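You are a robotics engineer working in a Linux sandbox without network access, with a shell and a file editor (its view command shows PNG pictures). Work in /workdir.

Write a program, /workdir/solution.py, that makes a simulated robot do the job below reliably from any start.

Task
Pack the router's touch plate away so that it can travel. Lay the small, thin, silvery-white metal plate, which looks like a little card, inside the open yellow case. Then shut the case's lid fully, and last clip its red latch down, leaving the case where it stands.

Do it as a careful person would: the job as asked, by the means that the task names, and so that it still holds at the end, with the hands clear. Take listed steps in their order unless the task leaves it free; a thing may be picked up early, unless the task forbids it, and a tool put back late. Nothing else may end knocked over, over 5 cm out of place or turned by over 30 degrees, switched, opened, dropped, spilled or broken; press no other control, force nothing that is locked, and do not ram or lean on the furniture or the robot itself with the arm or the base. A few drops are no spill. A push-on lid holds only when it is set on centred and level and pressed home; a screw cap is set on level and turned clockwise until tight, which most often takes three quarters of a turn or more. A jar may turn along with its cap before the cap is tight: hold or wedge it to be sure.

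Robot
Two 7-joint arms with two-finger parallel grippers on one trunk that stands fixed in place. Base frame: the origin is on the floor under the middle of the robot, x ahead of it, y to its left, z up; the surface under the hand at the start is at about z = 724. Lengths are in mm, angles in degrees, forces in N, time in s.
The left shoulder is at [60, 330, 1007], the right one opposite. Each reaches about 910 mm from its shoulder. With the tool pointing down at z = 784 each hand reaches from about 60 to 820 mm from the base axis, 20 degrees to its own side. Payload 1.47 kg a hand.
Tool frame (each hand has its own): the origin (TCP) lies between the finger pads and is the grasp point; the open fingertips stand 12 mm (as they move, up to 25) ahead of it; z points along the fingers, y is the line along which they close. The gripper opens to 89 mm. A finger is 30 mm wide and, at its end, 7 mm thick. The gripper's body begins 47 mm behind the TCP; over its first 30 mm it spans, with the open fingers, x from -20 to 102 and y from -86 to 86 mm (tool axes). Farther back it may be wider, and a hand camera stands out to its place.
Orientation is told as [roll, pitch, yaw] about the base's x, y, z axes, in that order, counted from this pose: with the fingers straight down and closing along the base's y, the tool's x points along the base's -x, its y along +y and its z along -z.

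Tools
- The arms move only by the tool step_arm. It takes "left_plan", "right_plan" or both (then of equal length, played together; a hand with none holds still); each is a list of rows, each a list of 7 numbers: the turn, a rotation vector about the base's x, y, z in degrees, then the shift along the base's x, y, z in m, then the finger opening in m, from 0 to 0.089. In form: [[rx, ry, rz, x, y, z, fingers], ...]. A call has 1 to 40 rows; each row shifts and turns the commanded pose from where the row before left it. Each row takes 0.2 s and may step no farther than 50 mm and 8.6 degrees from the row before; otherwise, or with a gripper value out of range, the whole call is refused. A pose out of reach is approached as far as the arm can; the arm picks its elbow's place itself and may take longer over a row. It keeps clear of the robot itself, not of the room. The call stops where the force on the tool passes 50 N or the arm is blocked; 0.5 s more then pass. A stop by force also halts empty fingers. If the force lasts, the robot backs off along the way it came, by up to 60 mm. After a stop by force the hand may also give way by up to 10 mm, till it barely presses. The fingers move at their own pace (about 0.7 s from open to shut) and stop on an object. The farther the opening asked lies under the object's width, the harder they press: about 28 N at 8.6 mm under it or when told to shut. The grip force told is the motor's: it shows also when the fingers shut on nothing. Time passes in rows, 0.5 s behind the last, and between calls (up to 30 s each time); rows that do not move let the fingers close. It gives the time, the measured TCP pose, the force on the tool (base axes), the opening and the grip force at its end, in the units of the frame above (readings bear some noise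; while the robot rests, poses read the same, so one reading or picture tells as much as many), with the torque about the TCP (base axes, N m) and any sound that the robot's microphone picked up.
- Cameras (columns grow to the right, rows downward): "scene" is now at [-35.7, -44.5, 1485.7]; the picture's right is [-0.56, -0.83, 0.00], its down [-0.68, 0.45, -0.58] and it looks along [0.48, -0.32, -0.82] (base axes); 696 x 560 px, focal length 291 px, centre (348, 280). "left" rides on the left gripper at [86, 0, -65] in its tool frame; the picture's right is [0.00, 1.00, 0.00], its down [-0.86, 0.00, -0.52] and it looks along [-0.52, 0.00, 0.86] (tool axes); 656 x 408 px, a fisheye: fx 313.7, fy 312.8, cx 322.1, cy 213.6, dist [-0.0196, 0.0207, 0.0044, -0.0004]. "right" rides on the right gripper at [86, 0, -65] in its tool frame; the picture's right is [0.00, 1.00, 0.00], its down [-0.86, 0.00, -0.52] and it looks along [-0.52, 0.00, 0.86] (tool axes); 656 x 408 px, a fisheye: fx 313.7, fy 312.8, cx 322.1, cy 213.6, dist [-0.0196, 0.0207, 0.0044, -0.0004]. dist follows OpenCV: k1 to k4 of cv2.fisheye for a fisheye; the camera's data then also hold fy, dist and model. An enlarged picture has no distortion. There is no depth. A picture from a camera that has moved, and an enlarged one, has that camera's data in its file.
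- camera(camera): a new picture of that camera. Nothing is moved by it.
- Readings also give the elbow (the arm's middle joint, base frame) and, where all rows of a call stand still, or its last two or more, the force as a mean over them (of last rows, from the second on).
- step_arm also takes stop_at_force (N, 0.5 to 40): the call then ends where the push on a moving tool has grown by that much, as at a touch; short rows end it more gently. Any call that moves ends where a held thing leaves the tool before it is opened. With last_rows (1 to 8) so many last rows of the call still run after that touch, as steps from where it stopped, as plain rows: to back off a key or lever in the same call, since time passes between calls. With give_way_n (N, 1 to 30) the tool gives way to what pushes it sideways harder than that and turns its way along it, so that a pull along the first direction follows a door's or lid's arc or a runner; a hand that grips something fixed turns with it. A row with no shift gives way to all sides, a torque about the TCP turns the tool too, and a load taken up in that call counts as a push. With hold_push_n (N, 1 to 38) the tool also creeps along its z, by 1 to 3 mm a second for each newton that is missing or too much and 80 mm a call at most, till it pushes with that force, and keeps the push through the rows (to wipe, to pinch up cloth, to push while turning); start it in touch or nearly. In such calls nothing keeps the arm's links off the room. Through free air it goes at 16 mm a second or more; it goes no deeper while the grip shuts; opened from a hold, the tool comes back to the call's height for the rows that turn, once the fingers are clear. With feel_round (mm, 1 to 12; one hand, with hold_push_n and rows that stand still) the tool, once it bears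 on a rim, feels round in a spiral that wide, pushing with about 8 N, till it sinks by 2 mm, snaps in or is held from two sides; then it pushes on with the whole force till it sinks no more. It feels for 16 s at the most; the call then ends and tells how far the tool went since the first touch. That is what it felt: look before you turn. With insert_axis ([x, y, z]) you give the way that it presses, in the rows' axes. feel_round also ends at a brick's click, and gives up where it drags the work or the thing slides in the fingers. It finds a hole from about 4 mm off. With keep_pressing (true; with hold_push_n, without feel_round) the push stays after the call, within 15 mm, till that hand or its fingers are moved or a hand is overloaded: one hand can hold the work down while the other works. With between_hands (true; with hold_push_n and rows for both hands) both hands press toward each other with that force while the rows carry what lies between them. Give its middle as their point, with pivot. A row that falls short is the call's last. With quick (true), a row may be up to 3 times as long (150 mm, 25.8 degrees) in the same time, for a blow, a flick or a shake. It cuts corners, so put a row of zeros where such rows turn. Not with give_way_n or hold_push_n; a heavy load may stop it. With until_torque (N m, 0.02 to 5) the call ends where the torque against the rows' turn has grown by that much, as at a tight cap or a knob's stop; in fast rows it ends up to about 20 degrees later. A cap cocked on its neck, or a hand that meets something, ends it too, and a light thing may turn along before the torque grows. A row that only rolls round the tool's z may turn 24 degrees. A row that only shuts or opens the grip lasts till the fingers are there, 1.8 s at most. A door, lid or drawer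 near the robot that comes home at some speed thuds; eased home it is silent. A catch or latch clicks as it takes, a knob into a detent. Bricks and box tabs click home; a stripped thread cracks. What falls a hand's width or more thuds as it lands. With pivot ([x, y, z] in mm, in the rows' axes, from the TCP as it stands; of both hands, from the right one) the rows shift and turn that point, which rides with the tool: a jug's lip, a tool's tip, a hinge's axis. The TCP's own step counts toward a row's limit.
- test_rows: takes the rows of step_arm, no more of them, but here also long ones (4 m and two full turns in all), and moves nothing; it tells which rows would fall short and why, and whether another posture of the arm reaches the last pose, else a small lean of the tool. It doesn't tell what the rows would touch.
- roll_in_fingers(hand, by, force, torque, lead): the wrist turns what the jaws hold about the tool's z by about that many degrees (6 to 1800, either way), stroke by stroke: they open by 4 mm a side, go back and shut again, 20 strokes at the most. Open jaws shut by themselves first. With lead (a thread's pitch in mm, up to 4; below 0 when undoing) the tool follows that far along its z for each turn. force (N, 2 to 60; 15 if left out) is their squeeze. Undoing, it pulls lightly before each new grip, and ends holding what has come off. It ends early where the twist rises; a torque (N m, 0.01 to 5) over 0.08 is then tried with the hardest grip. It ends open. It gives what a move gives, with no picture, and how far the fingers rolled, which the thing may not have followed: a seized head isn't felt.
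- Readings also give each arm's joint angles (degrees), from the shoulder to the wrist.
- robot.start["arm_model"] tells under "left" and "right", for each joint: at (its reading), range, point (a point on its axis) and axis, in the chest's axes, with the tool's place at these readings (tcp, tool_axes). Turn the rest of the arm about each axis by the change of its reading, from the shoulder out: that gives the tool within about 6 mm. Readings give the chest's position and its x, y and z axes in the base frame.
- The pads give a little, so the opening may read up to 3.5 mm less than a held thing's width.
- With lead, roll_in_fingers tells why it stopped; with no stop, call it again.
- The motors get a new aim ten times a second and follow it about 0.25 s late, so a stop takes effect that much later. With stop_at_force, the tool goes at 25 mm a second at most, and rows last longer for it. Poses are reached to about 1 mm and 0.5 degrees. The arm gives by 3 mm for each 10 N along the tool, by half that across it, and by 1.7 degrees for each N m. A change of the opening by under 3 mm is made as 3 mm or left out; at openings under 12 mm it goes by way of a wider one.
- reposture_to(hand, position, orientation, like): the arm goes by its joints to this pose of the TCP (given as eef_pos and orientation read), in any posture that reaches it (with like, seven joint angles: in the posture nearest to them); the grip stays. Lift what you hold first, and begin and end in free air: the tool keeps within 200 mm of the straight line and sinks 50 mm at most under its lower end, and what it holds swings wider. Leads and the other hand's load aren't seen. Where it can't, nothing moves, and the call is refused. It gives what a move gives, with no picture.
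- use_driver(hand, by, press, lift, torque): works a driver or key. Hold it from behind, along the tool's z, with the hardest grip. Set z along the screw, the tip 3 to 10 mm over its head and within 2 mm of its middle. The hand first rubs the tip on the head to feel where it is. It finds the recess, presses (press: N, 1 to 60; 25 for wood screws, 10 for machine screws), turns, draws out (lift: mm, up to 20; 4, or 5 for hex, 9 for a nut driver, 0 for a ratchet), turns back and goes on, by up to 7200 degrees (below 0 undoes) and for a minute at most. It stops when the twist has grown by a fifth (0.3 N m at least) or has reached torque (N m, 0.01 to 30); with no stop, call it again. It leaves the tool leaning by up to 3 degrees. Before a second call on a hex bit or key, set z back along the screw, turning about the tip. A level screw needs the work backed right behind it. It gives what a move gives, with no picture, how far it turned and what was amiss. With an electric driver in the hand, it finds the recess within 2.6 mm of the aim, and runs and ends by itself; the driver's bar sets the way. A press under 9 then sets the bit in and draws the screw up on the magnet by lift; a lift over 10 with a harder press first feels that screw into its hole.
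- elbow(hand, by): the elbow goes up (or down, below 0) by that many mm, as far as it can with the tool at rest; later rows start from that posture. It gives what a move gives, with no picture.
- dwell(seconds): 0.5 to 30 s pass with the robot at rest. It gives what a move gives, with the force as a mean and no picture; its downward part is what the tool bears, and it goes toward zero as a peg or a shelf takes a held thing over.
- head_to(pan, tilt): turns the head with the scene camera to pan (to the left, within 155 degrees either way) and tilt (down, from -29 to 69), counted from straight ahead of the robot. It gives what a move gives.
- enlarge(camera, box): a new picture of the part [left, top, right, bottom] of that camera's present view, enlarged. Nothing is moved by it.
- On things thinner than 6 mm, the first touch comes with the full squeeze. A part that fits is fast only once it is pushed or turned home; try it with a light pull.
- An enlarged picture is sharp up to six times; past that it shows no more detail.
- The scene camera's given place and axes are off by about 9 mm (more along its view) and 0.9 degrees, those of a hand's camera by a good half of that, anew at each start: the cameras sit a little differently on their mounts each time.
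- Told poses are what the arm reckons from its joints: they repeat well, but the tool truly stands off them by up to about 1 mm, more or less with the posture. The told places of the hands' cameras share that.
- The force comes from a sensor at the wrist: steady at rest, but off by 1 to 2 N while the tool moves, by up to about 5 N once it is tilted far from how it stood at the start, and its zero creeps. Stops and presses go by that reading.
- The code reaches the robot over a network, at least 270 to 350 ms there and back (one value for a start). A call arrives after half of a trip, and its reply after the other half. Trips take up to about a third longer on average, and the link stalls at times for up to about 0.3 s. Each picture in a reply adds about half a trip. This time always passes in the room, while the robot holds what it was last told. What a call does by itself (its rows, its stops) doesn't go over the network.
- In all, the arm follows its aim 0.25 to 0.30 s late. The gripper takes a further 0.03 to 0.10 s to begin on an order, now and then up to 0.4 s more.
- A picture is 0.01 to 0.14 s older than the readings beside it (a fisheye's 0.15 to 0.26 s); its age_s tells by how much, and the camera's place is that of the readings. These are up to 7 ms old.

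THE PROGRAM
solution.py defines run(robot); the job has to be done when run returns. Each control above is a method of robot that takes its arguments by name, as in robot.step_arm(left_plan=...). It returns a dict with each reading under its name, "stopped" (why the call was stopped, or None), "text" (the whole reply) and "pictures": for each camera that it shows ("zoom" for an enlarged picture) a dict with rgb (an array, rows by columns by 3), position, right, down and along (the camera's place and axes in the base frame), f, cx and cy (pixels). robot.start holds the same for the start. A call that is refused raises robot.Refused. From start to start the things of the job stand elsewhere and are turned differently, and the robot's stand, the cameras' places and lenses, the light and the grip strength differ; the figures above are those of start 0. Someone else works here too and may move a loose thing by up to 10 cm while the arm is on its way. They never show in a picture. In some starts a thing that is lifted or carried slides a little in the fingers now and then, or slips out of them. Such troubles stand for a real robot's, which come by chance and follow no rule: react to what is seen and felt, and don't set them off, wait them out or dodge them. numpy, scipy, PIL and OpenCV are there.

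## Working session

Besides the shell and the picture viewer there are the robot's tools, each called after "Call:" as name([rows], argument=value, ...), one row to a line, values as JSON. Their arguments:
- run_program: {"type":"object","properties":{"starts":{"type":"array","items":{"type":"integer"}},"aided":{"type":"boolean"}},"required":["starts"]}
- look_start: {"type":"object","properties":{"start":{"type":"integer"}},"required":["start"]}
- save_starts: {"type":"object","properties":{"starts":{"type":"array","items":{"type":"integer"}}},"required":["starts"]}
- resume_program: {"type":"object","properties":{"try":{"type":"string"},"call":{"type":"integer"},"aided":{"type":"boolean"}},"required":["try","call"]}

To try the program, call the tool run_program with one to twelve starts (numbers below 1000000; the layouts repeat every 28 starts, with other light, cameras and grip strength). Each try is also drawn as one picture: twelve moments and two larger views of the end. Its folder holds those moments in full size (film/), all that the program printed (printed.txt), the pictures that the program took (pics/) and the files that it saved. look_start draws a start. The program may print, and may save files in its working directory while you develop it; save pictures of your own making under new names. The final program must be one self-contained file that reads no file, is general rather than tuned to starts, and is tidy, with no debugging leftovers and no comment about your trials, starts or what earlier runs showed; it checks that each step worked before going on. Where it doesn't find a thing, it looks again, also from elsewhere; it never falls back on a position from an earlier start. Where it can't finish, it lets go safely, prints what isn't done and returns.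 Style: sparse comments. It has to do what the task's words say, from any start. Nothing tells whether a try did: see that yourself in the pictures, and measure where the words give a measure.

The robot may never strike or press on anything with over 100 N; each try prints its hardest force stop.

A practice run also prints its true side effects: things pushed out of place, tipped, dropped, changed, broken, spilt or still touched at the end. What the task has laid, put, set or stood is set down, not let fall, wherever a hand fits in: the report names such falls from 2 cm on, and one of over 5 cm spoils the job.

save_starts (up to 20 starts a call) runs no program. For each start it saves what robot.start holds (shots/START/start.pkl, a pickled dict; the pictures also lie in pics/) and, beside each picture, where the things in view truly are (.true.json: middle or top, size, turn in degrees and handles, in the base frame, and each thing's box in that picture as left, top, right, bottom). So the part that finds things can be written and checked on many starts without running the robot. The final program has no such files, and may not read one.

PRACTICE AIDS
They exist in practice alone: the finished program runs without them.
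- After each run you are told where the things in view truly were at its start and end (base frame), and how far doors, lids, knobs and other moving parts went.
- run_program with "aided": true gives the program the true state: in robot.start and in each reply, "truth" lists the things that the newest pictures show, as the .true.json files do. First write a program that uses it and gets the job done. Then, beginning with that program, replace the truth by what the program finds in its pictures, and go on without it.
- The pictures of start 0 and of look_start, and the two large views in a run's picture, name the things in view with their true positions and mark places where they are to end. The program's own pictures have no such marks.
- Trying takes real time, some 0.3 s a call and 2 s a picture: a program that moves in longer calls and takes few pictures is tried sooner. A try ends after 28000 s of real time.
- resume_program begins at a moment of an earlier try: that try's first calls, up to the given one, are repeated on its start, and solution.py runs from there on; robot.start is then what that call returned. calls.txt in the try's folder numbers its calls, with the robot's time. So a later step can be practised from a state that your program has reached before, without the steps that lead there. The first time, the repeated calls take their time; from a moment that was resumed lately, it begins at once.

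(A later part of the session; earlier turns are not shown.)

View /workdir/tmp/a.png

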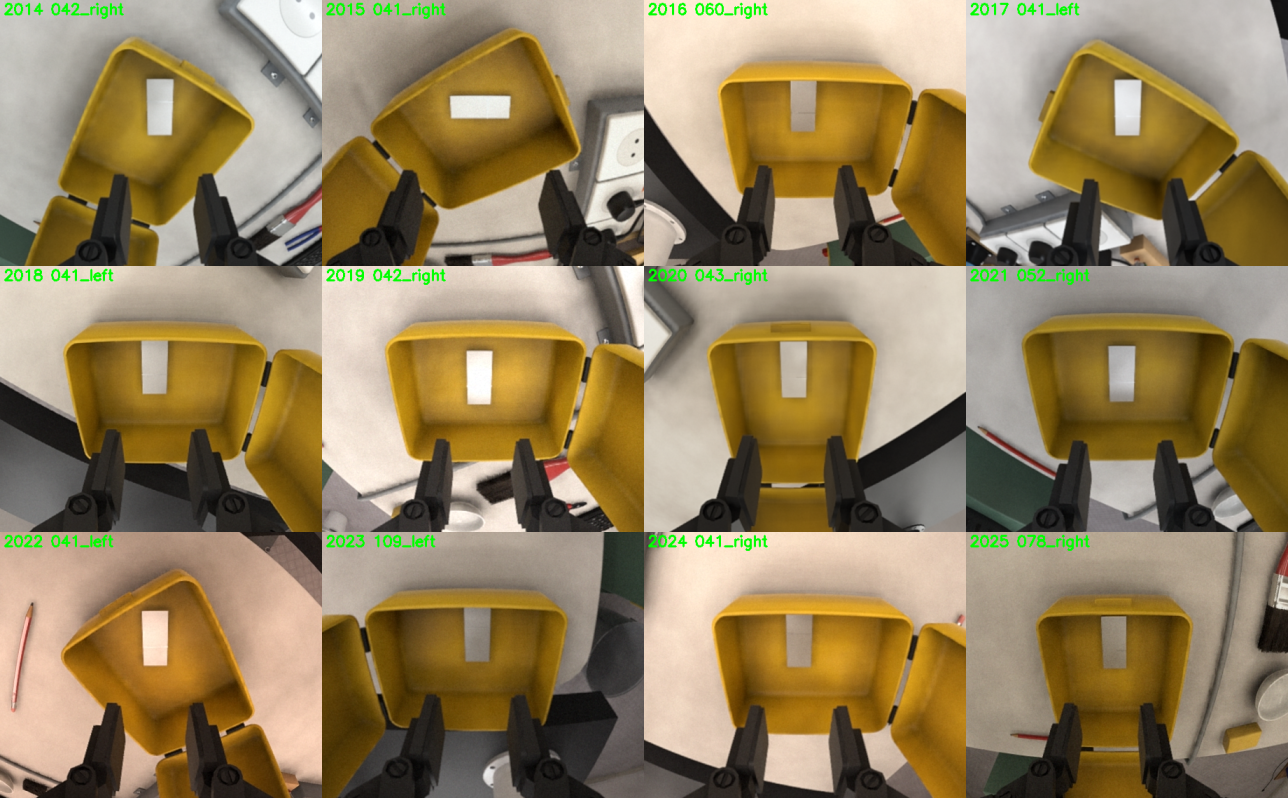

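Call:
run_program(starts=[2026,2027,2028,2029])

```text
start 2026: the program ran to its end; ended at 368 s after 141 calls; force stops 0; side effects: touch plate tipped; picture: runs/035_start2026/film.png
truly, at the start (base frame, mm): aluminium touch plate middle [289.0, -95.0, 725.0], turned -44.0 degrees; yellow case top [572.0, -123.0, 728.0], turned 111.0 degrees; tool case lid middle [618.0, -243.0, 853.0], turned to 105.0 degrees (shut 0.0, open 105.0); red case latch middle [621.0, -250.0, 956.0], turned to 80.0 degrees (shut 0.0, open 80.0); orange-ringed surfacing router bit middle [495.0, 160.0, 755.0], turned 180.0 degrees; control box plug middle [600.0, 50.0, 774.0], turned 180.0 degrees; green-ringed dovetail router bit middle [495.0, 190.0, 757.0], turned 180.0 degrees; stick battery middle [565.0, 165.0, 770.0], turned -90.0 degrees; blue-ringed ball router bit middle [495.0, 220.0, 760.0], turned 180.0 degrees; yellow-ringed vee router bit middle [495.0, 250.0, 759.0], turned 180.0 degrees; pencil middle [414.0, -266.0, 728.0], turned 180.0 degrees; beech bit block middle [495.0, 220.0, 739.0], turned 180.0 degrees; yellow tool case middle [571.0, -120.0, 755.0], turned 111.0 degrees; red-ringed straight router bit middle [495.0, 280.0, 761.0], turned 180.0 degrees; router plug middle [686.0, 50.0, 774.0], turned 180.0 degrees; blast gate middle [447.0, -710.0, 1152.0], slid to 0.0 (shut 0.0, open 68.0)
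truly, at the end (base frame, mm): aluminium touch plate middle [368.0, -118.0, 725.0], turned -150.0 degrees; tool case lid middle [574.0, -124.0, 820.0], turned to -0.0 degrees (shut 0.0, open 105.0); red case latch middle [544.0, -46.0, 778.0], turned to 0.0 degrees (shut 0.0, open 80.0); blast gate middle [447.0, -710.0, 1152.0], slid to 0.0 (shut 0.0, open 68.0); Z minus button middle [520.0, 500.0, 782.0], slid to -0.0 (shut 0.0, open 3.0); Probe button middle [520.0, 458.0, 782.0], slid to -0.0 (shut 0.0, open 3.0); Reset button middle [520.0, 422.0, 782.0], slid to -0.0 (shut 0.0, open 3.0); Y minus button middle [520.0, 565.0, 782.0], slid to -0.0 (shut 0.0, open 3.0); extractor switch middle [288.0, -595.0, 665.0], slid to -0.0 (shut 0.0, open 30.0); Park button middle [548.0, 458.0, 782.0], slid to -0.0 (shut 0.0, open 3.0); program dial middle [536.0, 374.0, 788.0], turned to 0.0 degrees (shut 0.0, open 180.0); X plus button middle [548.0, 536.0, 782.0], slid to -0.0 (shut 0.0, open 3.0); Hold button middle [548.0, 422.0, 782.0], slid to -0.0 (shut 0.0, open 3.0)
truly, parts that move: tool case lid turns from 0 (shut) to 105 (open) degrees: 105 at the start, -0 to 105 on the way, -0 at the end; red case latch turns from 0 (shut) to 80 (open) degrees: 80 at the start, 0 to 80 on the way, 0 at the end; blast gate slides from 0 (shut) to 68 (open) mm: 0 at the start, 0 to 0 on the way, 0 at the end; Z minus button slides from 0 (shut) to 3 (open) mm: -0 at the start, -0 to -0 on the way, -0 at the end; Probe button slides from 0 (shut) to 3 (open) mm: -0 at the start, -0 to -0 on the way, -0 at the end; Reset button slides from 0 (shut) to 3 (open) mm: -0 at the start, -0 to -0 on the way, -0 at the end; Y minus button slides from 0 (shut) to 3 (open) mm: -0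 at the start, -0 to -0 on the way, -0 at the end; Park button slides from 0 (shut) to 3 (open) mm: -0 at the start, -0 to -0 on the way, -0 at the end
stow_plate: what was held has slipped from the fingers
Done: plate in the case, lid shut, latch clipped.

start 2027: the program ran to its end; ended at 290 s after 113 calls; force stops 0; side effects: none; picture: runs/035_start2027/film.png
truly, at the start (base frame, mm): aluminium touch plate middle [250.0, -135.0, 725.0], turned 146.0 degrees; yellow case top [442.0, -71.0, 728.0], turned -120.0 degrees; tool case lid middle [505.0, 40.0, 853.0], turned to 105.0 degrees (shut 0.0, open 105.0); red case latch middle [509.0, 47.0, 956.0], turned to 80.0 degrees (shut 0.0, open 80.0)
truly, at the end (base frame, mm): tool case lid middle [442.0, -72.0, 820.0], turned to -0.0 degrees (shut 0.0, open 105.0); red case latch middle [401.0, -144.0, 778.0], turned to -0.0 degrees (shut 0.0, open 80.0); blast gate middle [447.0, -660.0, 1152.0], slid to 0.0 (shut 0.0, open 68.0); extractor switch middle [288.0, -545.0, 665.0], slid to -0.0 (shut 0.0, open 30.0); Reset button middle [520.0, 472.0, 782.0], slid to -0.0 (shut 0.0, open 3.0); Probe button middle [520.0, 508.0, 782.0], slid to -0.0 (shut 0.0, open 3.0); Z minus button middle [520.0, 550.0, 782.0], slid to -0.0 (shut 0.0, open 3.0); program dial middle [536.0, 424.0, 788.0], turned to 0.0 degrees (shut 0.0, open 180.0); Y minus button middle [520.0, 615.0, 782.0], slid to -0.0 (shut 0.0, open 3.0); Hold button middle [548.0, 472.0, 782.0], slid to -0.0 (shut 0.0, open 3.0); Park button middle [548.0, 508.0, 782.0], slid to -0.0 (shut 0.0, open 3.0)
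truly, parts that move: tool case lid turns from 0 (shut) to 105 (open) degrees: 105 at the start, -0 to 105 on the way, -0 at the end; red case latch turns from 0 (shut) to 80 (open) degrees: 80 at the start, -0 to 80 on the way, -0 at the end; Reset button slides from 0 (shut) to 3 (open) mm: -0 at the start, -0 to -0 on the way, -0 at the end; Probe button slides from 0 (shut) to 3 (open) mm: -0 at the start, -0 to -0 on the way, -0 at the end; Z minus button slides from 0 (shut) to 3 (open) mm: -0 at the start, -0 to -0 on the way, -0 at the end; program dial turns from 0 (shut) to 180 (open) degrees: 0 at the start, 0 to 0 on the way, 0 at the end; Y minus button slides from 0 (shut) to 3 (open) mm: -0 at the start, -0 to -0 on the way, -0 at the end; Hold button slides from 0 (shut) to 3 (open) mm: -0 at the start, -0 to -0 on the way, -0 at the end
Done: plate in the case, lid shut, latch clipped.

start 2028: the program ran to its end; ended at 285 s after 110 calls; force stops 0; side effects: none; picture: runs/035_start2028/film.png
truly, at the start (base frame, mm): aluminium touch plate middle [276.0, 66.0, 725.0], turned 111.0 degrees; yellow case top [349.0, -139.0, 728.0], turned 175.0 degrees; tool case lid middle [477.0, -150.0, 853.0], turned to 105.0 degrees (shut 0.0, open 105.0); red case latch middle [484.0, -151.0, 956.0], turned to 80.0 degrees (shut 0.0, open 80.0); orange-ringed surfacing router bit middle [495.0, 110.0, 755.0], turned 180.0 degrees; green-ringed dovetail router bit middle [495.0, 140.0, 757.0], turned 180.0 degrees; blue-ringed ball router bit middle [495.0, 170.0, 760.0], turned 180.0 degrees; stick battery middle [565.0, 115.0, 770.0], turned -90.0 degrees; yellow-ringed vee router bit middle [495.0, 200.0, 759.0], turned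 180.0 degrees; red-ringed straight router bit middle [495.0, 230.0, 761.0], turned 180.0 degrees; control box plug middle [600.0, 0.0, 774.0], turned 180.0 degrees; beech bit block middle [495.0, 170.0, 739.0], turned 180.0 degrees
truly, at the end (base frame, mm): tool case lid middle [347.0, -138.0, 820.0], turned to -0.0 degrees (shut 0.0, open 105.0); red case latch middle [264.0, -133.0, 778.0], turned to 0.0 degrees (shut 0.0, open 80.0); blast gate middle [447.0, -760.0, 1152.0], slid to 0.0 (shut 0.0, open 68.0); Y minus button middle [520.0, 515.0, 782.0], slid to -0.0 (shut 0.0, open 3.0); Z minus button middle [520.0, 450.0, 782.0], slid to -0.0 (shut 0.0, open 3.0); Probe button middle [520.0, 408.0, 782.0], slid to -0.0 (shut 0.0, open 3.0); Reset button middle [520.0, 372.0, 782.0], slid to -0.0 (shut 0.0, open 3.0); X plus button middle [548.0, 486.0, 782.0], slid to -0.0 (shut 0.0, open 3.0); extractor switch middle [288.0, -645.0, 665.0], slid to -0.0 (shut 0.0, open 30.0); X minus button middle [548.0, 544.0, 782.0], slid to -0.0 (shut 0.0, open 3.0); Park button middle [548.0, 408.0, 782.0], slid to -0.0 (shut 0.0, open 3.0)
truly, parts that move: tool case lid turns from 0 (shut) to 105 (open) degrees: 105 at the start, -0 to 105 on the way, -0 at the end; red case latch turns from 0 (shut) to 80 (open) degrees: 80 at the start, 0 to 80 on the way, 0 at the end; Y minus button slides from 0 (shut) to 3 (open) mm: -0 at the start, -0 to -0 on the way, -0 at the end; Z minus button slides from 0 (shut) to 3 (open) mm: -0 at the start, -0 to -0 on the way, -0 at the end; Probe button slides from 0 (shut) to 3 (open) mm: -0 at the start, -0 to -0 on the way, -0 at the end; Reset button slides from 0 (shut) to 3 (open) mm: -0 at the start, -0 to -0 on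 the way, -0 at the end; X plus button slides from 0 (shut) to 3 (open) mm: -0 at the start, -0 to -0 on the way, -0 at the end; X minus button slides from 0 (shut) to 3 (open) mm: -0 at the start, -0 to -0 on the way, -0 at the end
Done: plate in the case, lid shut, latch clipped.

start 2029: the program ran to its end; ended at 284 s after 112 calls; force stops 0; side effects: none; picture: runs/035_start2029/film.png
truly, at the start (base frame, mm): aluminium touch plate middle [449.0, -133.0, 725.0], turned -15.0 degrees; yellow case top [624.0, -188.0, 728.0], turned 68.0 degrees; tool case lid middle [576.0, -307.0, 853.0], turned to 105.0 degrees (shut 0.0, open 105.0); red case latch middle [573.0, -314.0, 956.0], turned to 80.0 degrees (shut 0.0, open 80.0); orange-ringed surfacing router bit middle [495.0, 110.0, 755.0], turned 180.0 degrees; green-ringed dovetail router bit middle [495.0, 140.0, 757.0], turned 180.0 degrees; stick battery middle [565.0, 115.0, 770.0], turned -90.0 degrees; blue-ringed ball router bit middle [495.0, 170.0, 760.0], turned 180.0 degrees; yellow-ringed vee router bit middle [495.0, 200.0, 759.0], turned 180.0 degrees; control box plug middle [600.0, 0.0, 774.0], turned 180.0 degrees; beech bit block middle [495.0, 170.0, 739.0], turned 180.0 degrees; red-ringed straight router bit middle [495.0, 230.0, 761.0], turned 180.0 degrees; pencil middle [467.0, -316.0, 728.0], turned 180.0 degrees; control box cord middle [576.0, 156.0, 740.0]; router plug middle [686.0, 0.0, 774.0], turned 180.0 degrees; program dial middle [536.0, 324.0, 788.0], turned to 0.0 degrees (shut 0.0, open 180.0)
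truly, at the end (base frame, mm): tool case lid middle [624.0, -187.0, 820.0], turned to -0.0 degrees (shut 0.0, open 105.0); red case latch middle [657.0, -111.0, 778.0], turned to -0.0 degrees (shut 0.0, open 80.0); blast gate middle [447.0, -760.0, 1152.0], slid to 0.0 (shut 0.0, open 68.0); Z minus button middle [520.0, 450.0, 782.0], slid to -0.0 (shut 0.0, open 3.0); Probe button middle [520.0, 408.0, 782.0], slid to -0.0 (shut 0.0, open 3.0); Reset button middle [520.0, 372.0, 782.0], slid to -0.0 (shut 0.0, open 3.0); extractor switch middle [288.0, -645.0, 665.0], slid to -0.0 (shut 0.0, open 30.0); Park button middle [548.0, 408.0, 782.0], slid to -0.0 (shut 0.0, open 3.0)
truly, parts that move: tool case lid turns from 0 (shut) to 105 (open) degrees: 105 at the start, -0 to 105 on the way, -0 at the end; red case latch turns from 0 (shut) to 80 (open) degrees: 80 at the start, -0 to 80 on the way, -0 at the end; program dial turns from 0 (shut) to 180 (open) degrees: 0 at the start, 0 to 0 on the way, 0 at the end; Y minus button slides from 0 (shut) to 3 (open) mm: -0 at the start, -0 to -0 on the way, -0 at the end; Z minus button slides from 0 (shut) to 3 (open) mm: -0 at the start, -0 to -0 on the way, -0 at the end; Probe button slides from 0 (shut) to 3 (open) mm: -0 at the start, -0 to -0 on the way, -0 at the end; Reset button slides from 0 (shut) to 3 (open) mm: -0 at the start, -0 to -0 on the way, -0 at the end; X plus button slides from 0 (shut) to 3 (open) mm: -0 at the start, -0 to -0 on the way, -0 at the end
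Done: plate in the case, lid shut, latch clipped.
```

```bash
cd /workdir && cat runs/035_start2026/calls.txt | cut -c1-220; ls runs/035_start2026/pics | grep png | tr '\n' ' '
```

```text
1 7.6 s reposture_to
2 12.8 s reposture_to
3 13.2 s camera
4 13.8 s camera
5 14.3 s camera
6 43.0 s reposture_to
7 43.3 s test_rows
8 47.4 s step_arm
9 47.8 s camera
10 48.3 s camera
11 48.8 s camera
12 57.4 s step_arm
13 57.8 s camera
14 58.3 s camera
15 58.9 s camera
16 66.3 s step_arm
17 67.5 s step_arm
18 70.0 s step_arm
19 73.2 s step_arm
20 75.9 s test_rows
21 78.4 s step_arm
22 79.8 s step_arm
23 81.2 s step_arm
24 83.3 s step_arm
25 88.4 s step_arm
26 91.4 s reposture_to
27 93.9 s step_arm
28 94.2 s camera
29 94.8 s camera
30 95.3 s camera
31 124.6 s reposture_to
32 125.0 s test_rows
33 128.2 s step_arm
34 128.6 s camera
35 129.2 s camera
36 129.7 s camera
37 138.2 s step_arm
38 138.7 s camera
39 139.2 s camera
40 139.7 s camera
41 146.1 s step_arm
42 147.4 s step_arm
43 150.2 s step_arm
44 153.4 s step_arm
45 153.8 s camera
46 156.8 s test_rows
47 159.3 s step_arm
48 160.4 s step_arm
49 160.8 s camera
50 161.3 s camera
51 161.8 s camera
52 171.0 s step_arm
53 172.9 s step_arm
54 175.7 s step_arm
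55 177.1 s step_arm
56 179.7 s step_arm
57 180.1 s camera
58 180.6 s camera
59 181.2 s camera
60 187.3 s step_arm
61 190.4 s step_arm
62 192.9 s reposture_to
63 194.6 s step_arm
64 194.9 s camera
65 195.4 s camera
66 196.0 s camera
67 202.8 s reposture_to
68 203.1 s test_rows
69 206.4 s step_arm
70 206.7 s camera
71 207.2 s camera
72 207.8 s camera
73 214.5 s step_arm
74 217.2 s step_arm
75 221.7 s step_arm
76 223.3 s step_arm
77 225.4 s step_arm
78 229.0 s step_arm
79 231.6 s reposture_to
80 233.3 s step_arm
81 233.6 s camera
82 234.2 s camera
83 234.7 s camera
84 239.6 s reposture_to
85 239.9 s test_rows
86 243.8 s step_arm
87 244.2 s camera
88 244.7 s camera
89 245.2 s camera
90 252.1 s step_arm
91 255.9 s step_arm
92 263.9 s step_arm
93 266.2 s step_arm
94 268.2 s step_arm
95 272.3 s step_arm
96 275.4 s reposture_to
97 277.0 s step_arm
98 277.4 s camera
99 278.0 s camera
100 278.5 s camera
101 282.5 s camera
102 283.0 s camera
103 283.6 s camera
104 292.5 s reposture_to
105 292.9 s test_rows
106 296.9 s step_arm
107 297.3 s camera
108 297.8 s camera
109 298.4 s camera
110 305.2 s step_arm
111 308.0 s reposture_to
112 308.3 s test_rows
113 312.2 s step_arm
114 312.6 s camera
115 313.1 s camera
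116 313.7 s camera
117 320.6 s step_arm
118 325.4 s step_arm
119 326.7 s step_arm
120 328.0 s step_arm
121 329.3 s step_arm
122 330.5 s step_arm
123 331.8 s step_arm
124 333.1 s step_arm
125 334.3 s step_arm
126 335.6 s step_arm
127 336.8 s step_arm
128 338.2 s step_arm
129 339.5 s step_arm
130 340.7 s step_arm
131 342.0 s step_arm
132 343.2 s step_arm
133 346.3 s step_arm
134 348.2 s step_arm
135 352.8 s step_arm
136 355.4 s reposture_to
137 357.3 s step_arm
138 359.6 s step_arm
139 363.9 s step_arm
140 366.0 s reposture_to
141 367.9 s step_arm
000_left.png 000_right.png 000_scene.png 005_scene.png 006_left.png 007_right.png 012_scene.png 013_left.png 014_right.png 017_scene.png 018_left.png 019_right.png 037_scene.png 038_left.png 039_right.png 044_scene.png 045_left.png 046_right.png 049_scene.png 050_left.png 051_right.png 057_right.png 062_scene.png 063_left.png 064_right.png 071_scene.png 072_left.png 073_right.png 079_scene.png 080_left.png 081_right.png 086_scene.png 087_left.png 088_right.png 098_scene.png 099_left.png 100_right.png 104_scene.png 105_left.png 106_right.png 116_scene.png 117_left.png 118_right.png 119_scene.png 120_left.png 121_right.png 125_scene.png 126_left.png 127_right.png 132_scene.png 133_left.png 134_right.png 
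```

View /workdir/runs/035_start2026/film.png

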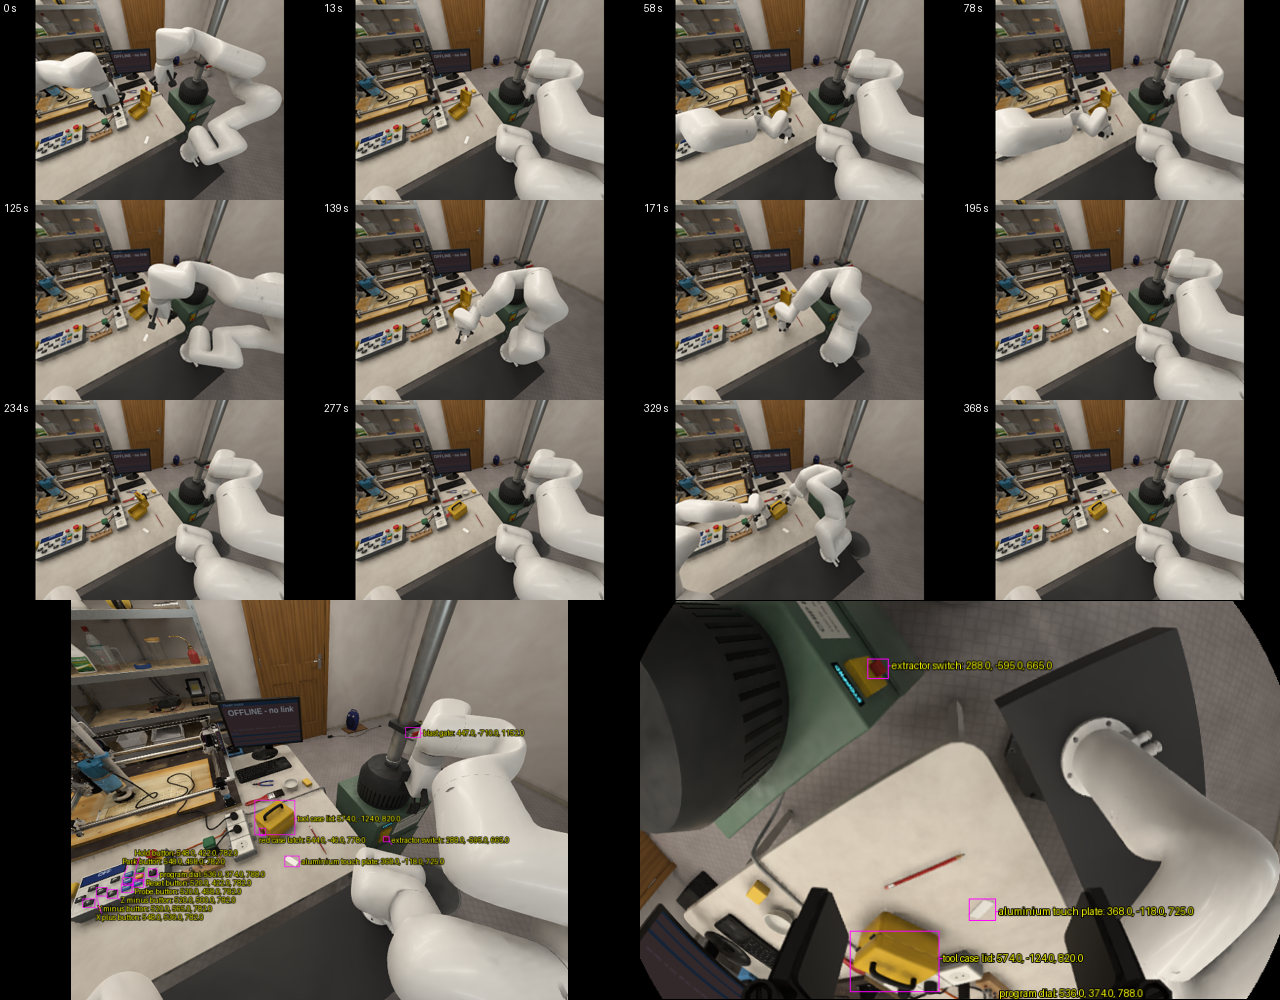

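```bash
cd /workdir && cat build.sh; ls dev; wc -l dev/*.py; sed -n 1,420p solution.py
```

```text
#!/bin/bash
cd /workdir
if [ "$1" = final ]; then cat dev/p1.py dev/p1b.py dev/p2.py dev/p3.py > solution.py; else cat dev/p1.py dev/p1b.py dev/p2.py dev/p3.py dev/arm0.py dev/dbg.py > solution.py; fi
python3 -c "import ast;ast.parse(open('solution.py').read())" && wc -l solution.py
arm0.py
dbg.py
e1.py
e2.py
e3.py
e4.py
e5.py
e6.py
kin0.py
lib0.py
p1.py
p1b.py
p2.py
p3.py
replay.py
t1.py
t_carry.py
t_carry2.py
t_case.py
t_check.py
t_clut.py
t_flip.py
t_grip.py
t_in.py
t_line.py
t_line2.py
t_pl2.py
t_plan.py
t_plate.py
t_shape.py
t_wall.py
v1
v1.py
viz.py
x1.py
x_flip.py
x_force.py
     2 dev/arm0.py
    68 dev/dbg.py
    38 dev/e1.py
    30 dev/e2.py
    21 dev/e3.py
    18 dev/e4.py
    17 dev/e5.py
    12 dev/e6.py
    38 dev/kin0.py
    46 dev/lib0.py
   257 dev/p1.py
   106 dev/p1b.py
   197 dev/p2.py
   614 dev/p3.py
    25 dev/replay.py
     8 dev/t1.py
    25 dev/t_carry.py
    17 dev/t_carry2.py
    21 dev/t_case.py
    11 dev/t_check.py
    25 dev/t_clut.py
    25 dev/t_flip.py
    11 dev/t_grip.py
    29 dev/t_in.py
    29 dev/t_line.py
    30 dev/t_line2.py
     9 dev/t_pl2.py
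    43 dev/t_plan.py
    15 dev/t_plate.py
    41 dev/t_shape.py
    10 dev/t_wall.py
    13 dev/v1.py
    34 dev/viz.py
    35 dev/x1.py
    37 dev/x_flip.py
    12 dev/x_force.py
  1969 total
"""Lay the touch plate in the yellow case, shut the lid and clip the red latch."""
import itertools
from collections import namedtuple
from contextlib import suppress

import cv2
import numpy as np
from scipy.ndimage import gaussian_filter1d, maximum_filter1d
from scipy.optimize import least_squares
from scipy.spatial.transform import Rotation

X, Y, Z = np.eye(3)
DOWN = np.diag([-1.0, 1.0, -1.0])
HANDS = ("left", "right")
CAMERAS = ("scene",) + HANDS
MAST = np.array([[0, 0, z, 60] for z in range(800, 1500, 80)])

TABLE = 724.0
AREA = np.array([[150.0, 780.0], [-620.0, 560.0]])
LOOKOUTS = [np.array([430, y, TABLE]) for y in (130, -130)]
HANDOVER_SPOTS = list(itertools.product((330, 390, 450), range(-180, 181, 60)))
TURNING_SPOTS = list(itertools.product((330, 365, 400, 450, 510), range(-180, 421, 60)))
TRAVEL_HEIGHT, GATE_RADIUS = TABLE + 350, 220.0

PLATE_LENGTH, PLATE_WIDTH, PLATE_HEIGHT = 60.0, 25.0, 3.0
OUTLINE = np.array([(x * PLATE_LENGTH / 2, y * PLATE_WIDTH / 2, 0) for x in (-1, 0, 1) for y in (-1, 1)])
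END_OPENING, RELEASE = 76.0, 11.0

# Case frame: origin on the table under its middle, x from hinge to latch.
# Lid frame: origin on the hinge, with the same axes while the lid is shut.
HINGE = np.array([-77, 0, 63.0])
CASE_FLOOR = 4.0
LID_OPEN, LID_BALANCED = 105.0, 73.0
BACKSTOP = (-79, 0, 36)
FOLD = [(113, 0, 100), (110, 0, 75), (107, 0, 60), (101, 0, 49), (94, 0, 41), (88, 0, 38)]

# What the planner may choose from for each kind of move.
RING = [np.array([np.cos(a), np.sin(a), 0]) for a in np.radians(np.arange(0, 360, 45))]
PINCHES = [(PLATE_WIDTH, 44, (0, 180)), (PLATE_WIDTH, 36, (0, 180)), (PLATE_LENGTH, END_OPENING, (90, 270))]
DETOURS = [(None, 0)] + [((radius * np.cos(a) - 30, radius * np.sin(a), 0), early)
                         for a in np.radians(np.arange(-120, 121, 40)) for radius in (190, 270) for early in (0, 1)]
CARRIES = [(*detour, (x, 0, CASE_FLOOR), yaw) for detour in DETOURS for x in (5, 22) for yaw in range(0, 360, 30)]
CARRIES += [(None, 0, (10, y, CASE_FLOOR), yaw) for y in (-12, 12) for yaw in range(0, 360, 30)]
DRAGS = [((x, y, PLATE_HEIGHT), twist) for x in (0, -16, 16) for y in (0, -11, 11) for twist in range(0, 360, 30)]
EDGE_GRIPS = list(itertools.product((-1, 1), (90, 270), (-15, 0, 15, 30)))
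HANDLE_GRIPS = list(itertools.product((0, 180), range(10, 81, 10), (-24, -12, 0, 12, 24)))
POKES = list(itertools.product((-60, -30, 0, 30, 60), (8, 15, 25), (-20, -10, 0, 10, 20)))
RETREATS = list(itertools.product((70, 35, 0), [0 * X] + [140 * side for side in RING]))

Plate = namedtuple("Plate", "evidence place yaw")
Fit = namedtuple("Fit", "support state cov")
Plan = namedtuple("Plan", "cost hand option way joints")


def turn(axis, degrees):
    return Rotation.from_rotvec(np.multiply.outer(degrees, axis), degrees=True).as_matrix()


def wrap(degrees, period=360):
    return (degrees + period / 2) % period - period / 2


def azimuth(vectors):
    return np.degrees(np.arctan2(vectors[..., 1], vectors[..., 0]))


def shell(rings, steps=4):
    """Points round one half of the case, from (inset, height) pairs."""
    angles = np.radians(np.arange(4)[:, None] * 90 + np.linspace(0, 90, steps))
    corners = np.array([[1, 1], [-1, 1], [-1, -1], [1, -1]])[:, None] * [63, 48]
    arcs = np.stack([np.cos(angles), np.sin(angles)], -1)
    return np.array([[*p, z] for inset, z in rings for p in (corners + (12 - inset) * arcs).reshape(-1, 2)])


BODY_SHELL = shell([(10, 0), (3, 3), (0, 10), (0, 63)])
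LID_SHELL = shell([(0, 1), (0, 29), (2, 34), (7, 36)]) + 78 * X
BODY_CORE, LID_CORE = shell([(6, 6), (4, 59)], 2), shell([(4, 5), (6, 30)], 2) + 78 * X


class Case:
    def __init__(self, x, y, yaw, lid, table=TABLE):
        self.origin, self.yaw, self.lid = np.array([x, y, table]), yaw, lid
        self.axes = turn(Z, yaw)

    def at(self, points):
        return self.origin + np.asarray(points, float) @ self.axes.T

    def on_lid(self, points, lid=None):
        return self.at(HINGE + np.asarray(points, float) @ turn(Y, self.lid if lid is None else lid))

    def local(self, points):
        return (points - self.origin) @ self.axes

    def contains(self, points):
        return (abs(self.local(points)[..., :2]) < [72, 57]).all(-1)


class View:
    """A picture with its camera; `fix` is how far the camera is off its told pose."""

    def __init__(self, name, picture):
        self.name, self.fix = name, np.zeros(6)
        self.origin = np.array(picture["position"], float)
        self.axes = np.array([picture[k] for k in ("right", "down", "along")], float)
        self.focal = np.array([picture["f"], picture.get("fy", picture["f"])], float)
        self.centre = np.array([picture["cx"], picture["cy"]], float) - 0.5
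        self.dist = np.array(picture["dist"], float) if "dist" in picture else None
        self.rgb = cv2.GaussianBlur(np.array(picture["rgb"], np.float32), (0, 0), 0.7)
        hue, saturation, value = cv2.split(cv2.cvtColor(self.rgb, cv2.COLOR_RGB2HSV))
        yellow = (hue > 29) & (hue < 67) & (saturation > 0.59) & (value > 45)
        self.yellow = cv2.morphologyEx(yellow.astype(np.float32), cv2.MORPH_OPEN, np.ones((3, 3)))

    def placed(self, fix):
        axes = Rotation.from_rotvec(fix[3:], degrees=True).as_matrix().T @ self.axes
        return self.origin + fix[:3] @ self.axes, axes

    def bend(self, angle):
        return angle * np.polyval([*self.dist[::-1], 1], angle ** 2)

    def project(self, points):
        origin, axes = self.placed(self.fix)
        local = (points - origin) @ axes.T
        if self.dist is None:
            scale = 1 / np.maximum(local[..., 2], 1e-3)
        else:
            radius = np.maximum(np.hypot(local[..., 0], local[..., 1]), 1e-9)
            scale = self.bend(np.arctan2(radius, local[..., 2])) / radius
        return self.centre + self.focal * local[..., :2] * scale[..., None]

    def rays(self, pixels):
        flat = (pixels - self.centre) / self.focal
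        radius = np.maximum(np.linalg.norm(flat, axis=1), 1e-9)
        angles = np.linspace(0, 1.5, 300)
        angle = np.arctan(radius) if self.dist is None else np.interp(radius, self.bend(angles), angles)
        return np.c_[flat * (np.sin(angle) / radius)[:, None], np.cos(angle)]

    def sample(self, image, points):
        return cv2.remap(image, self.project(points).clip(-9, 9999).astype(np.float32), None, cv2.INTER_LINEAR)

    def yellow_edges(self):
        """Rays through the borders of the yellow regions, to a fraction of a pixel."""
        contours = cv2.findContours(self.yellow.astype(np.uint8), cv2.RETR_LIST, cv2.CHAIN_APPROX_NONE)[0]
        pixels = np.vstack([np.zeros((0, 2), int)] + [c[::3, 0] for c in contours if len(c) > 30])
        pixels = pixels[((pixels > 3) & (pixels < np.array(self.yellow.shape[::-1]) - 4)).all(1)]
        if not len(pixels):
            return np.zeros((0, 3))
        slope = np.gradient(cv2.GaussianBlur(self.yellow, (0, 0), 2))
        normal = -np.stack(slope[::-1], -1)[pixels[:, 1], pixels[:, 0]]
        normal /= np.linalg.norm(normal, axis=1, keepdims=True) + 1e-9
        steps = np.arange(-2.5, 4.1, 0.5)
        across = (pixels[:, None] + steps[:, None] * normal[:, None]).astype(np.float32)
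        chroma = self.rgb @ np.float32([0.5, 0.5, -1])
        fall = np.maximum(-np.diff(cv2.remap(chroma, across, None, cv2.INTER_LINEAR)), 1e-3) ** 3
        return self.rays(pixels + normal * (fall @ (steps[1:] + 0.15) / fall.sum(1))[:, None])


def silhouette_gap(view, rays, case, fix):
    """Pixels by which each ray passes outside the case's silhouette."""
    origin, axes = view.placed(fix)
    ahead = axes @ (case.at(70 * Z) - origin)
    side = np.cross(Y, ahead)
    facing = np.array([v / np.linalg.norm(v) for v in (side, np.cross(ahead, side), ahead)])

    def flatten(local):
        local = local @ facing.T
        return local[:, :2] / np.maximum(local[:, 2:], 0.2 * np.linalg.norm(local, axis=1, keepdims=True))

    points, gaps = flatten(rays), []
    for part in (case.at(BODY_SHELL), case.on_lid(LID_SHELL)):
        corners = flatten((part - origin) @ axes.T)
        hull = corners[cv2.convexHull((corners * 1000).astype(np.float32), returnPoints=False)[:, 0]]
        normal = (np.roll(hull, -1, 0) - hull)[:, ::-1] * [1, -1]
        normal /= np.linalg.norm(normal, axis=1, keepdims=True) + 1e-12
        gaps.append((points @ normal.T - (hull * normal).sum(1)).max(1))
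    return np.minimum(*gaps) * view.focal[0]


def vote_for_case(views, yaws):
    """For each lid angle and yaw, the place at which most of the case falls on yellow."""
    step, pad = 10.0, 20
    xs, ys = (np.arange(lo - pad * step, hi + pad * step, step) for lo, hi in AREA)
    grid = np.stack(np.meshgrid(TABLE + step * np.arange(24), xs, ys, indexing="ij"), -1)[..., [1, 2, 0]]
    volume = sum(view.sample(cv2.GaussianBlur(view.yellow, (0, 0), 3), grid.reshape(-1, len(ys), 3))
                 for view in views).reshape(grid.shape[:3])
    nx, ny = len(xs) - 2 * pad, len(ys) - 2 * pad
    for lid, yaw in itertools.product((LID_OPEN, LID_BALANCED, 0), yaws):
        case = Case(0, 0, yaw, lid, 0)
        cells = np.round(np.vstack([case.at(BODY_CORE), case.on_lid(LID_CORE)]) / step).astype(int)
        votes = sum(volume[k, i:i + nx, j:j + ny] for i, j, k in cells + [pad, pad, 0])
        i, j = np.unravel_index(votes.argmax(), votes.shape)
        yield np.array([xs[i + pad], ys[j + pad], yaw, lid])


class CaseTracker:
    """Estimates the case (x, y, yaw, lid, table height) together with the cameras' mounting errors."""

    def __init__(self):
        self.state = np.r_[0, 0, 0, LID_OPEN, TABLE, np.zeros(18)]
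        mounts = [3.5, 3.5, 7, 0.55, 0.55, 0.55] + 2 * [2.3, 2.3, 4.7, 0.3, 0.3, 0.3]
        self.cov = np.diag(np.r_[np.ones(4), 1.5, mounts] ** 2)
        self.case = None

    def fix(self, name, state=None):
        return (self.state if state is None else state)[5:].reshape(3, 6)[CAMERAS.index(name)]

    def loosened(self, x, y, yaw, lid):
        return self.cov + np.diag(np.r_[x, y, yaw, lid, np.zeros(19)] ** 2)

    def felt_table(self, height):
        gain = self.cov[4] / (self.cov[4, 4] + 1e-3)
        self.state = self.state + gain * (height - self.state[4])
        self.cov = self.cov - np.outer(gain, self.cov[4])
        self.case = Case(*self.state[:5])

    def turned_lid(self, lid):
        self.state[3] = lid
        self.cov, self.case = self.loosened(4, 4, 1.5, 2), Case(*self.state[:5])

    def gaps(self, state, views, edges):
        case = Case(*state[:5])
        return [silhouette_gap(v, e, case, self.fix(v.name, state)) for v, e in zip(views, edges)]

    def fit(self, views, edges, prior, cov, scales):
        state, whiten = prior, np.linalg.inv(np.linalg.cholesky(cov))
        for scale in scales:
            near = [e[abs(g) < 4 * scale] for e, g in zip(edges, self.gaps(state, views, edges))]

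            def residuals(step):
                gap = np.concatenate(self.gaps(state + step, views, near)) / scale
                return np.r_[0.4 * np.sign(gap) * np.sqrt(np.log1p(gap ** 2)), whiten @ (state + step - prior)]

            result = least_squares(residuals, np.zeros(len(state)), x_scale=np.diag(cov) ** 0.5, max_nfev=8)
            state = state + result.x
        support = np.exp(-np.concatenate(self.gaps(state, views, edges)) ** 2 / 2).sum()
        return Fit(support, state, np.linalg.inv(result.jac.T @ result.jac))

    def update(self, views):
        """Returns whether the views show the case."""
        for view in views:
            view.fix = self.fix(view.name)
        edges = [view.yellow_edges() for view in views]
        yaws = np.arange(0, 360, 10) if self.case is None else self.case.yaw + np.arange(-60, 61, 10)
        guesses = [np.r_[pose, self.state[4:]] for pose in vote_for_case(views, yaws)]
        guesses.sort(key=lambda s: -np.exp(-(np.concatenate(self.gaps(s, views, edges)) / 8) ** 2).sum())
        loose = self.loosened(30, 30, 15, 15)
        best = max((self.fit(views, edges, guess, loose, (6, 2.5, 1)) for guess in guesses[:3] + [self.state]),
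                   key=lambda fit: fit.support)
        if self.case is not None:
            still = self.fit(views, edges, self.state, self.loosened(0.3, 0.3, 0.1, 0.2), (2.5, 1))
            if still.support > 0.9 * best.support:
                best = still
        if best.support < 60:
            return False
        self.state, self.cov, self.case = best.state, best.cov, Case(*best.state[:5])
        for view in views:
            view.fix = self.fix(view.name)
        return True


def level_grid(middle, span, height, step):
    offsets = np.arange(-span / 2, span / 2 + 1e-6, step)
    return np.stack(np.broadcast_arrays(middle[0] + offsets, middle[1] + offsets[:, None], height), -1)


def find_plates(view, grid, step, case):
    """Pale, plate-sized rectangles on a level grid: (score, x, y, yaw), best first."""
    size, length, width = len(grid), PLATE_LENGTH / step, PLATE_WIDTH / step
    flat = view.sample(view.rgb, grid)
    light = flat.max(-1) > 70
    hidden = cv2.dilate(view.sample(view.yellow, grid), np.ones((int(10 / step) | 1,) * 2)) * ~case.contains(grid)
    layers = np.dstack([light & (flat.min(-1) > 0.55 * flat.max(-1)), light, hidden]).astype(np.float32)
    flat = np.log(flat + 20)

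    def box(image, wide, high):
        return cv2.blur(image, (int(wide) | 1, int(high) | 1))

    def shifted(image, dx, dy):
        return cv2.warpAffine(image, np.float32([[1, 0, dx], [0, 1, dy]]), (size, size))

    def norm(image):
        return np.sqrt(cv2.transform(image * image, np.full((1, 3), 1 / 3)))

    best, best_yaw = np.zeros((size, size), np.float32), np.zeros((size, size))
    for yaw in np.arange(0.0, 180, 4):
        rotation = cv2.getRotationMatrix2D(((size - 1) / 2,) * 2, yaw, 1)
        image = cv2.warpAffine(flat, rotation, (size, size))
        pale, light, hidden = cv2.split(cv2.warpAffine(layers, rotation, (size, size)))
        dx, dy = (cv2.Sobel(image, cv2.CV_32F, *order, scale=1 / (8 * step)) * (1 - hidden[..., None])
                  for order in ((1, 0), (0, 1)))
        strength = np.hypot(norm(dx), norm(dy))
        contrast = 0.004 + cv2.dilate(strength, np.ones((int(6 / step) | 1,) * 2))
        slack = np.ones(int(3 / step) | 1)
        sides = cv2.dilate(norm(box(dy / contrast[..., None], 0.27 * length, 0)), slack[:, None])
        ends = cv2.dilate(norm(box(dx / contrast[..., None], 0, 0.75 * width)), slack[None])
        edges = [shifted(np.maximum(sides, hidden / 2), s * 0.3 * length, t * width / 2)
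                 for s in (-1, 0, 1) for t in (-1, 1)]
        edges += 2 * [shifted(np.maximum(ends, hidden / 2), s * length / 2, 0) for s in (-1, 1)]
        onward = [shifted(sides, s * 0.73 * length, t * width / 2) for s in (-1, 1) for t in (-1, 1)]
        onward += [shifted(ends, s * length / 2, t * 1.1 * width) for s in (-1, 1) for t in (-1, 1)]
        inside = box(strength / contrast, 0.8 * length, 0.4 * width)
        score = np.mean(np.sqrt(edges), 0) ** 2 - 0.7 * np.mean(onward, 0) - 0.4 * inside
        score *= box(pale, 0.8 * length, 0.6 * width) * box(light, 1.25 * length, 1.6 * width) ** 2
        score = cv2.warpAffine(score, rotation, (size, size), flags=cv2.WARP_INVERSE_MAP | cv2.INTER_LINEAR)
        best_yaw[score > best] = yaw
        best = np.maximum(best, score)
    rows, cols = np.nonzero((best == cv2.dilate(best, np.ones((int(width) | 1,) * 2))) & (best > 0.2))
    return sorted(zip(best[rows, cols], *grid[rows, cols, :2].T, best_yaw[rows, cols]), reverse=True)


def sight_plates(views, middle, span, step, case):
    """Rows of (evidence, x, y, yaw, distance from the camera)."""
    grid = level_grid(middle, span, case.origin[2] + PLATE_HEIGHT, step)
    return [(score - 0.2, x, y, yaw, np.linalg.norm(view.origin - [x, y, TABLE]))
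            for view in views for score, x, y, yaw in find_plates(view, grid, step, case)[:8]]


def merge_sightings(sightings, case):
    """One plate for each sighting, with the evidence of all that agree with it; best first."""
    found, plates = np.array(sightings), []
    for _, x, y, yaw, _ in sightings:
        same = found[(np.hypot(*(found[:, 1:3] - [x, y]).T) < 18) & (abs(wrap(found[:, 3] - yaw, 180)) < 13)]
        weights = same[:, 0] / same[:, 4] ** 2
        place = np.r_[np.average(same[:, 1:3], 0, weights), case.origin[2]]
        if ((AREA[:, 0] < place[:2]) & (place[:2] < AREA[:, 1])).all():
            yaw += np.average(wrap(same[:, 3] - yaw, 180), 0, weights)
            plates.append(Plate(same[:, 0].sum(), place + CASE_FLOOR * case.contains(place) * Z, yaw))
    return sorted(plates, key=lambda plate: -plate.evidence)


def line_contrast(view, plate):
    """How clearly a close view shows the fine line that only the plate's top bears; 0 where glare hides it."""
    along, across = np.meshgrid(np.arange(-22, 22, 0.2), np.arange(-8, 8, 0.2))
    points = np.stack(np.broadcast_arrays(along, across, PLATE_HEIGHT), -1)
    face = view.sample(view.rgb, plate.place + points @ turn(Z, plate.yaw).T).mean(-1)
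    strips = face.reshape(4, 20, -1).mean(1)
    ridge = abs(gaussian_filter1d(strips, 1.5) - gaussian_filter1d(strips, 5))[:, 20:-20]
    ridge = maximum_filter1d(ridge, 5).mean(0)
    return ridge.max() / (np.median(ridge) + 1e-6) if (face > 250).mean() < 0.3 else 0


class Clutter:
    """A map of where no camera sees bare table."""
    STEP = 10.0

    def __init__(self, views):
        self.grid = level_grid(AREA.mean(1), 1600, TABLE + 10, self.STEP)
        bare = []
        for view in views:
            flat = view.sample(view.rgb, self.grid)
            bright = np.percentile(flat.max(-1)[50:110, 50:110], 80)
            edges = cv2.morphologyEx(np.log(view.rgb.mean(-1) + 20), cv2.MORPH_GRADIENT, np.ones((5, 5)))
            table = ((flat.min(-1) > 0.62 * flat.max(-1)) & (flat.max(-1) > 0.62 * bright)
                     & (view.sample(edges, self.grid) < 0.15))
            bare.append(cv2.erode(table.astype(np.float32), np.ones((3, 3))))
        self.map = cv2.GaussianBlur(1 - np.max(bare, 0), (0, 0), 1)

    def leave_out(self, plate):
        local = (self.grid - plate.place) @ turn(Z, plate.yaw)
        self.map[(abs(local[..., :2]) < [PLATE_LENGTH / 2 + 30, PLATE_WIDTH / 2 + 30]).all(-1)] = 0

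    def at(self, points):
        cells = np.round((points[..., :2] - self.grid[0, 0, :2]) / self.STEP).astype(int).clip(0, len(self.map) - 1)
        return self.map[cells[..., 1], cells[..., 0]]


def tip_length(opening):
    """How far the fingertips stand ahead of the TCP."""
    return np.interp(opening, [0, 25, 40, 60, 89], [24.5, 24.9, 24.4, 20.8, 12])


def hand_spheres(opening):
    """The gripper, camera and wrist as (x, y, z, radius) in the tool frame; the fingertips come first."""
    half, tip = opening / 2, tip_length(opening)
    pairs = [(8, half + 4, tip - 7, 7), (-8, half + 4, tip - 7, 7), (7, half + 7, tip - 22, 10),
             (-7, half + 7, tip - 22, 10), (0, half + 5, tip - 44, 15), (0, 25 + 0.85 * half, -43, 15),
             (0, 42 + 0.72 * half, -50 - 0.35 * half, 16), (0, 26, -78, 33), (0, 18, -112, 43),
             (-34, 10, -105, 30), (86, 6, -73, 27)]
    singles = [(55, 0, -100, 24), (0, 0, -160, 50), (0, 0, -205, 52)]
    return np.array([(x, s * y, z, r) for x, y, z, r in pairs for s in (-1, 1)] + singles)


def box_distance(points, low, high):
    beyond = np.maximum(np.subtract(low, points), points - high)
    return np.linalg.norm(np.maximum(beyond, 0), axis=-1) + np.minimum(beyond.max(-1), 0)


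def case_distance(case, lid, points):
    local = case.local(points)
    on_lid = (local - HINGE) @ turn(Y, lid).T
    hollow = box_distance(local, (-72, -57, 3), (72, 57, 999))
    parts = [np.maximum(box_distance(local, (-75, -60, 0), (75, 60, 63)), -hollow),
             box_distance(on_lid, (2, -60, 0), (153, 60, 36)), box_distance(on_lid, (22, -7, 36), (133, 7, 68))]
    if lid > 0:
        parts.append(box_distance(on_lid, (153, -17, 4), (199, 17, 22)))
    return np.min(parts, 0)


class Arm:
    """Kinematics for many postures at once."""

    def __init__(self, start, hand):
        model = start["arm_model"][hand]
        chest, origin = np.array(start["chest axes"], float), np.array(start["chest position"], float)
        self.zero, self.limits = np.array(model["at"], float), np.array(model["range"], float)
        self.limits[3, 0] = 22  # the elbow is straight here
        self.points, self.tcp = (np.array(model[key]) @ chest + origin for key in ("point", "tcp"))
        self.axes = np.array(model["axis"]) @ chest
        self.axes /= np.linalg.norm(self.axes, axis=1, keepdims=True)
        self.tool = Rotation.from_matrix((np.array(model["tool_axes"]) @ chest).T).as_matrix()
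        self.shoulder, self.side = self.points[0], np.sign(self.points[0, 1])
        self.bumps = []  # postures in which the arm ran into something

    def forward(self, joints):
        rotation, shift, points, axes = np.tile(np.eye(3), (len(joints), 1, 1)), 0, [], []
        for point, axis, angles in zip(self.points, self.axes, (joints - self.zero).T):
            points.append(rotation @ point + shift)
            axes.append(rotation @ axis)
            rotation = rotation @ turn(axis, angles)
            shift = points[-1] - rotation @ point
        return rotation @ self.tcp + shift, rotation @ self.tool, np.stack(points, 1), np.stack(axes, 1)
```

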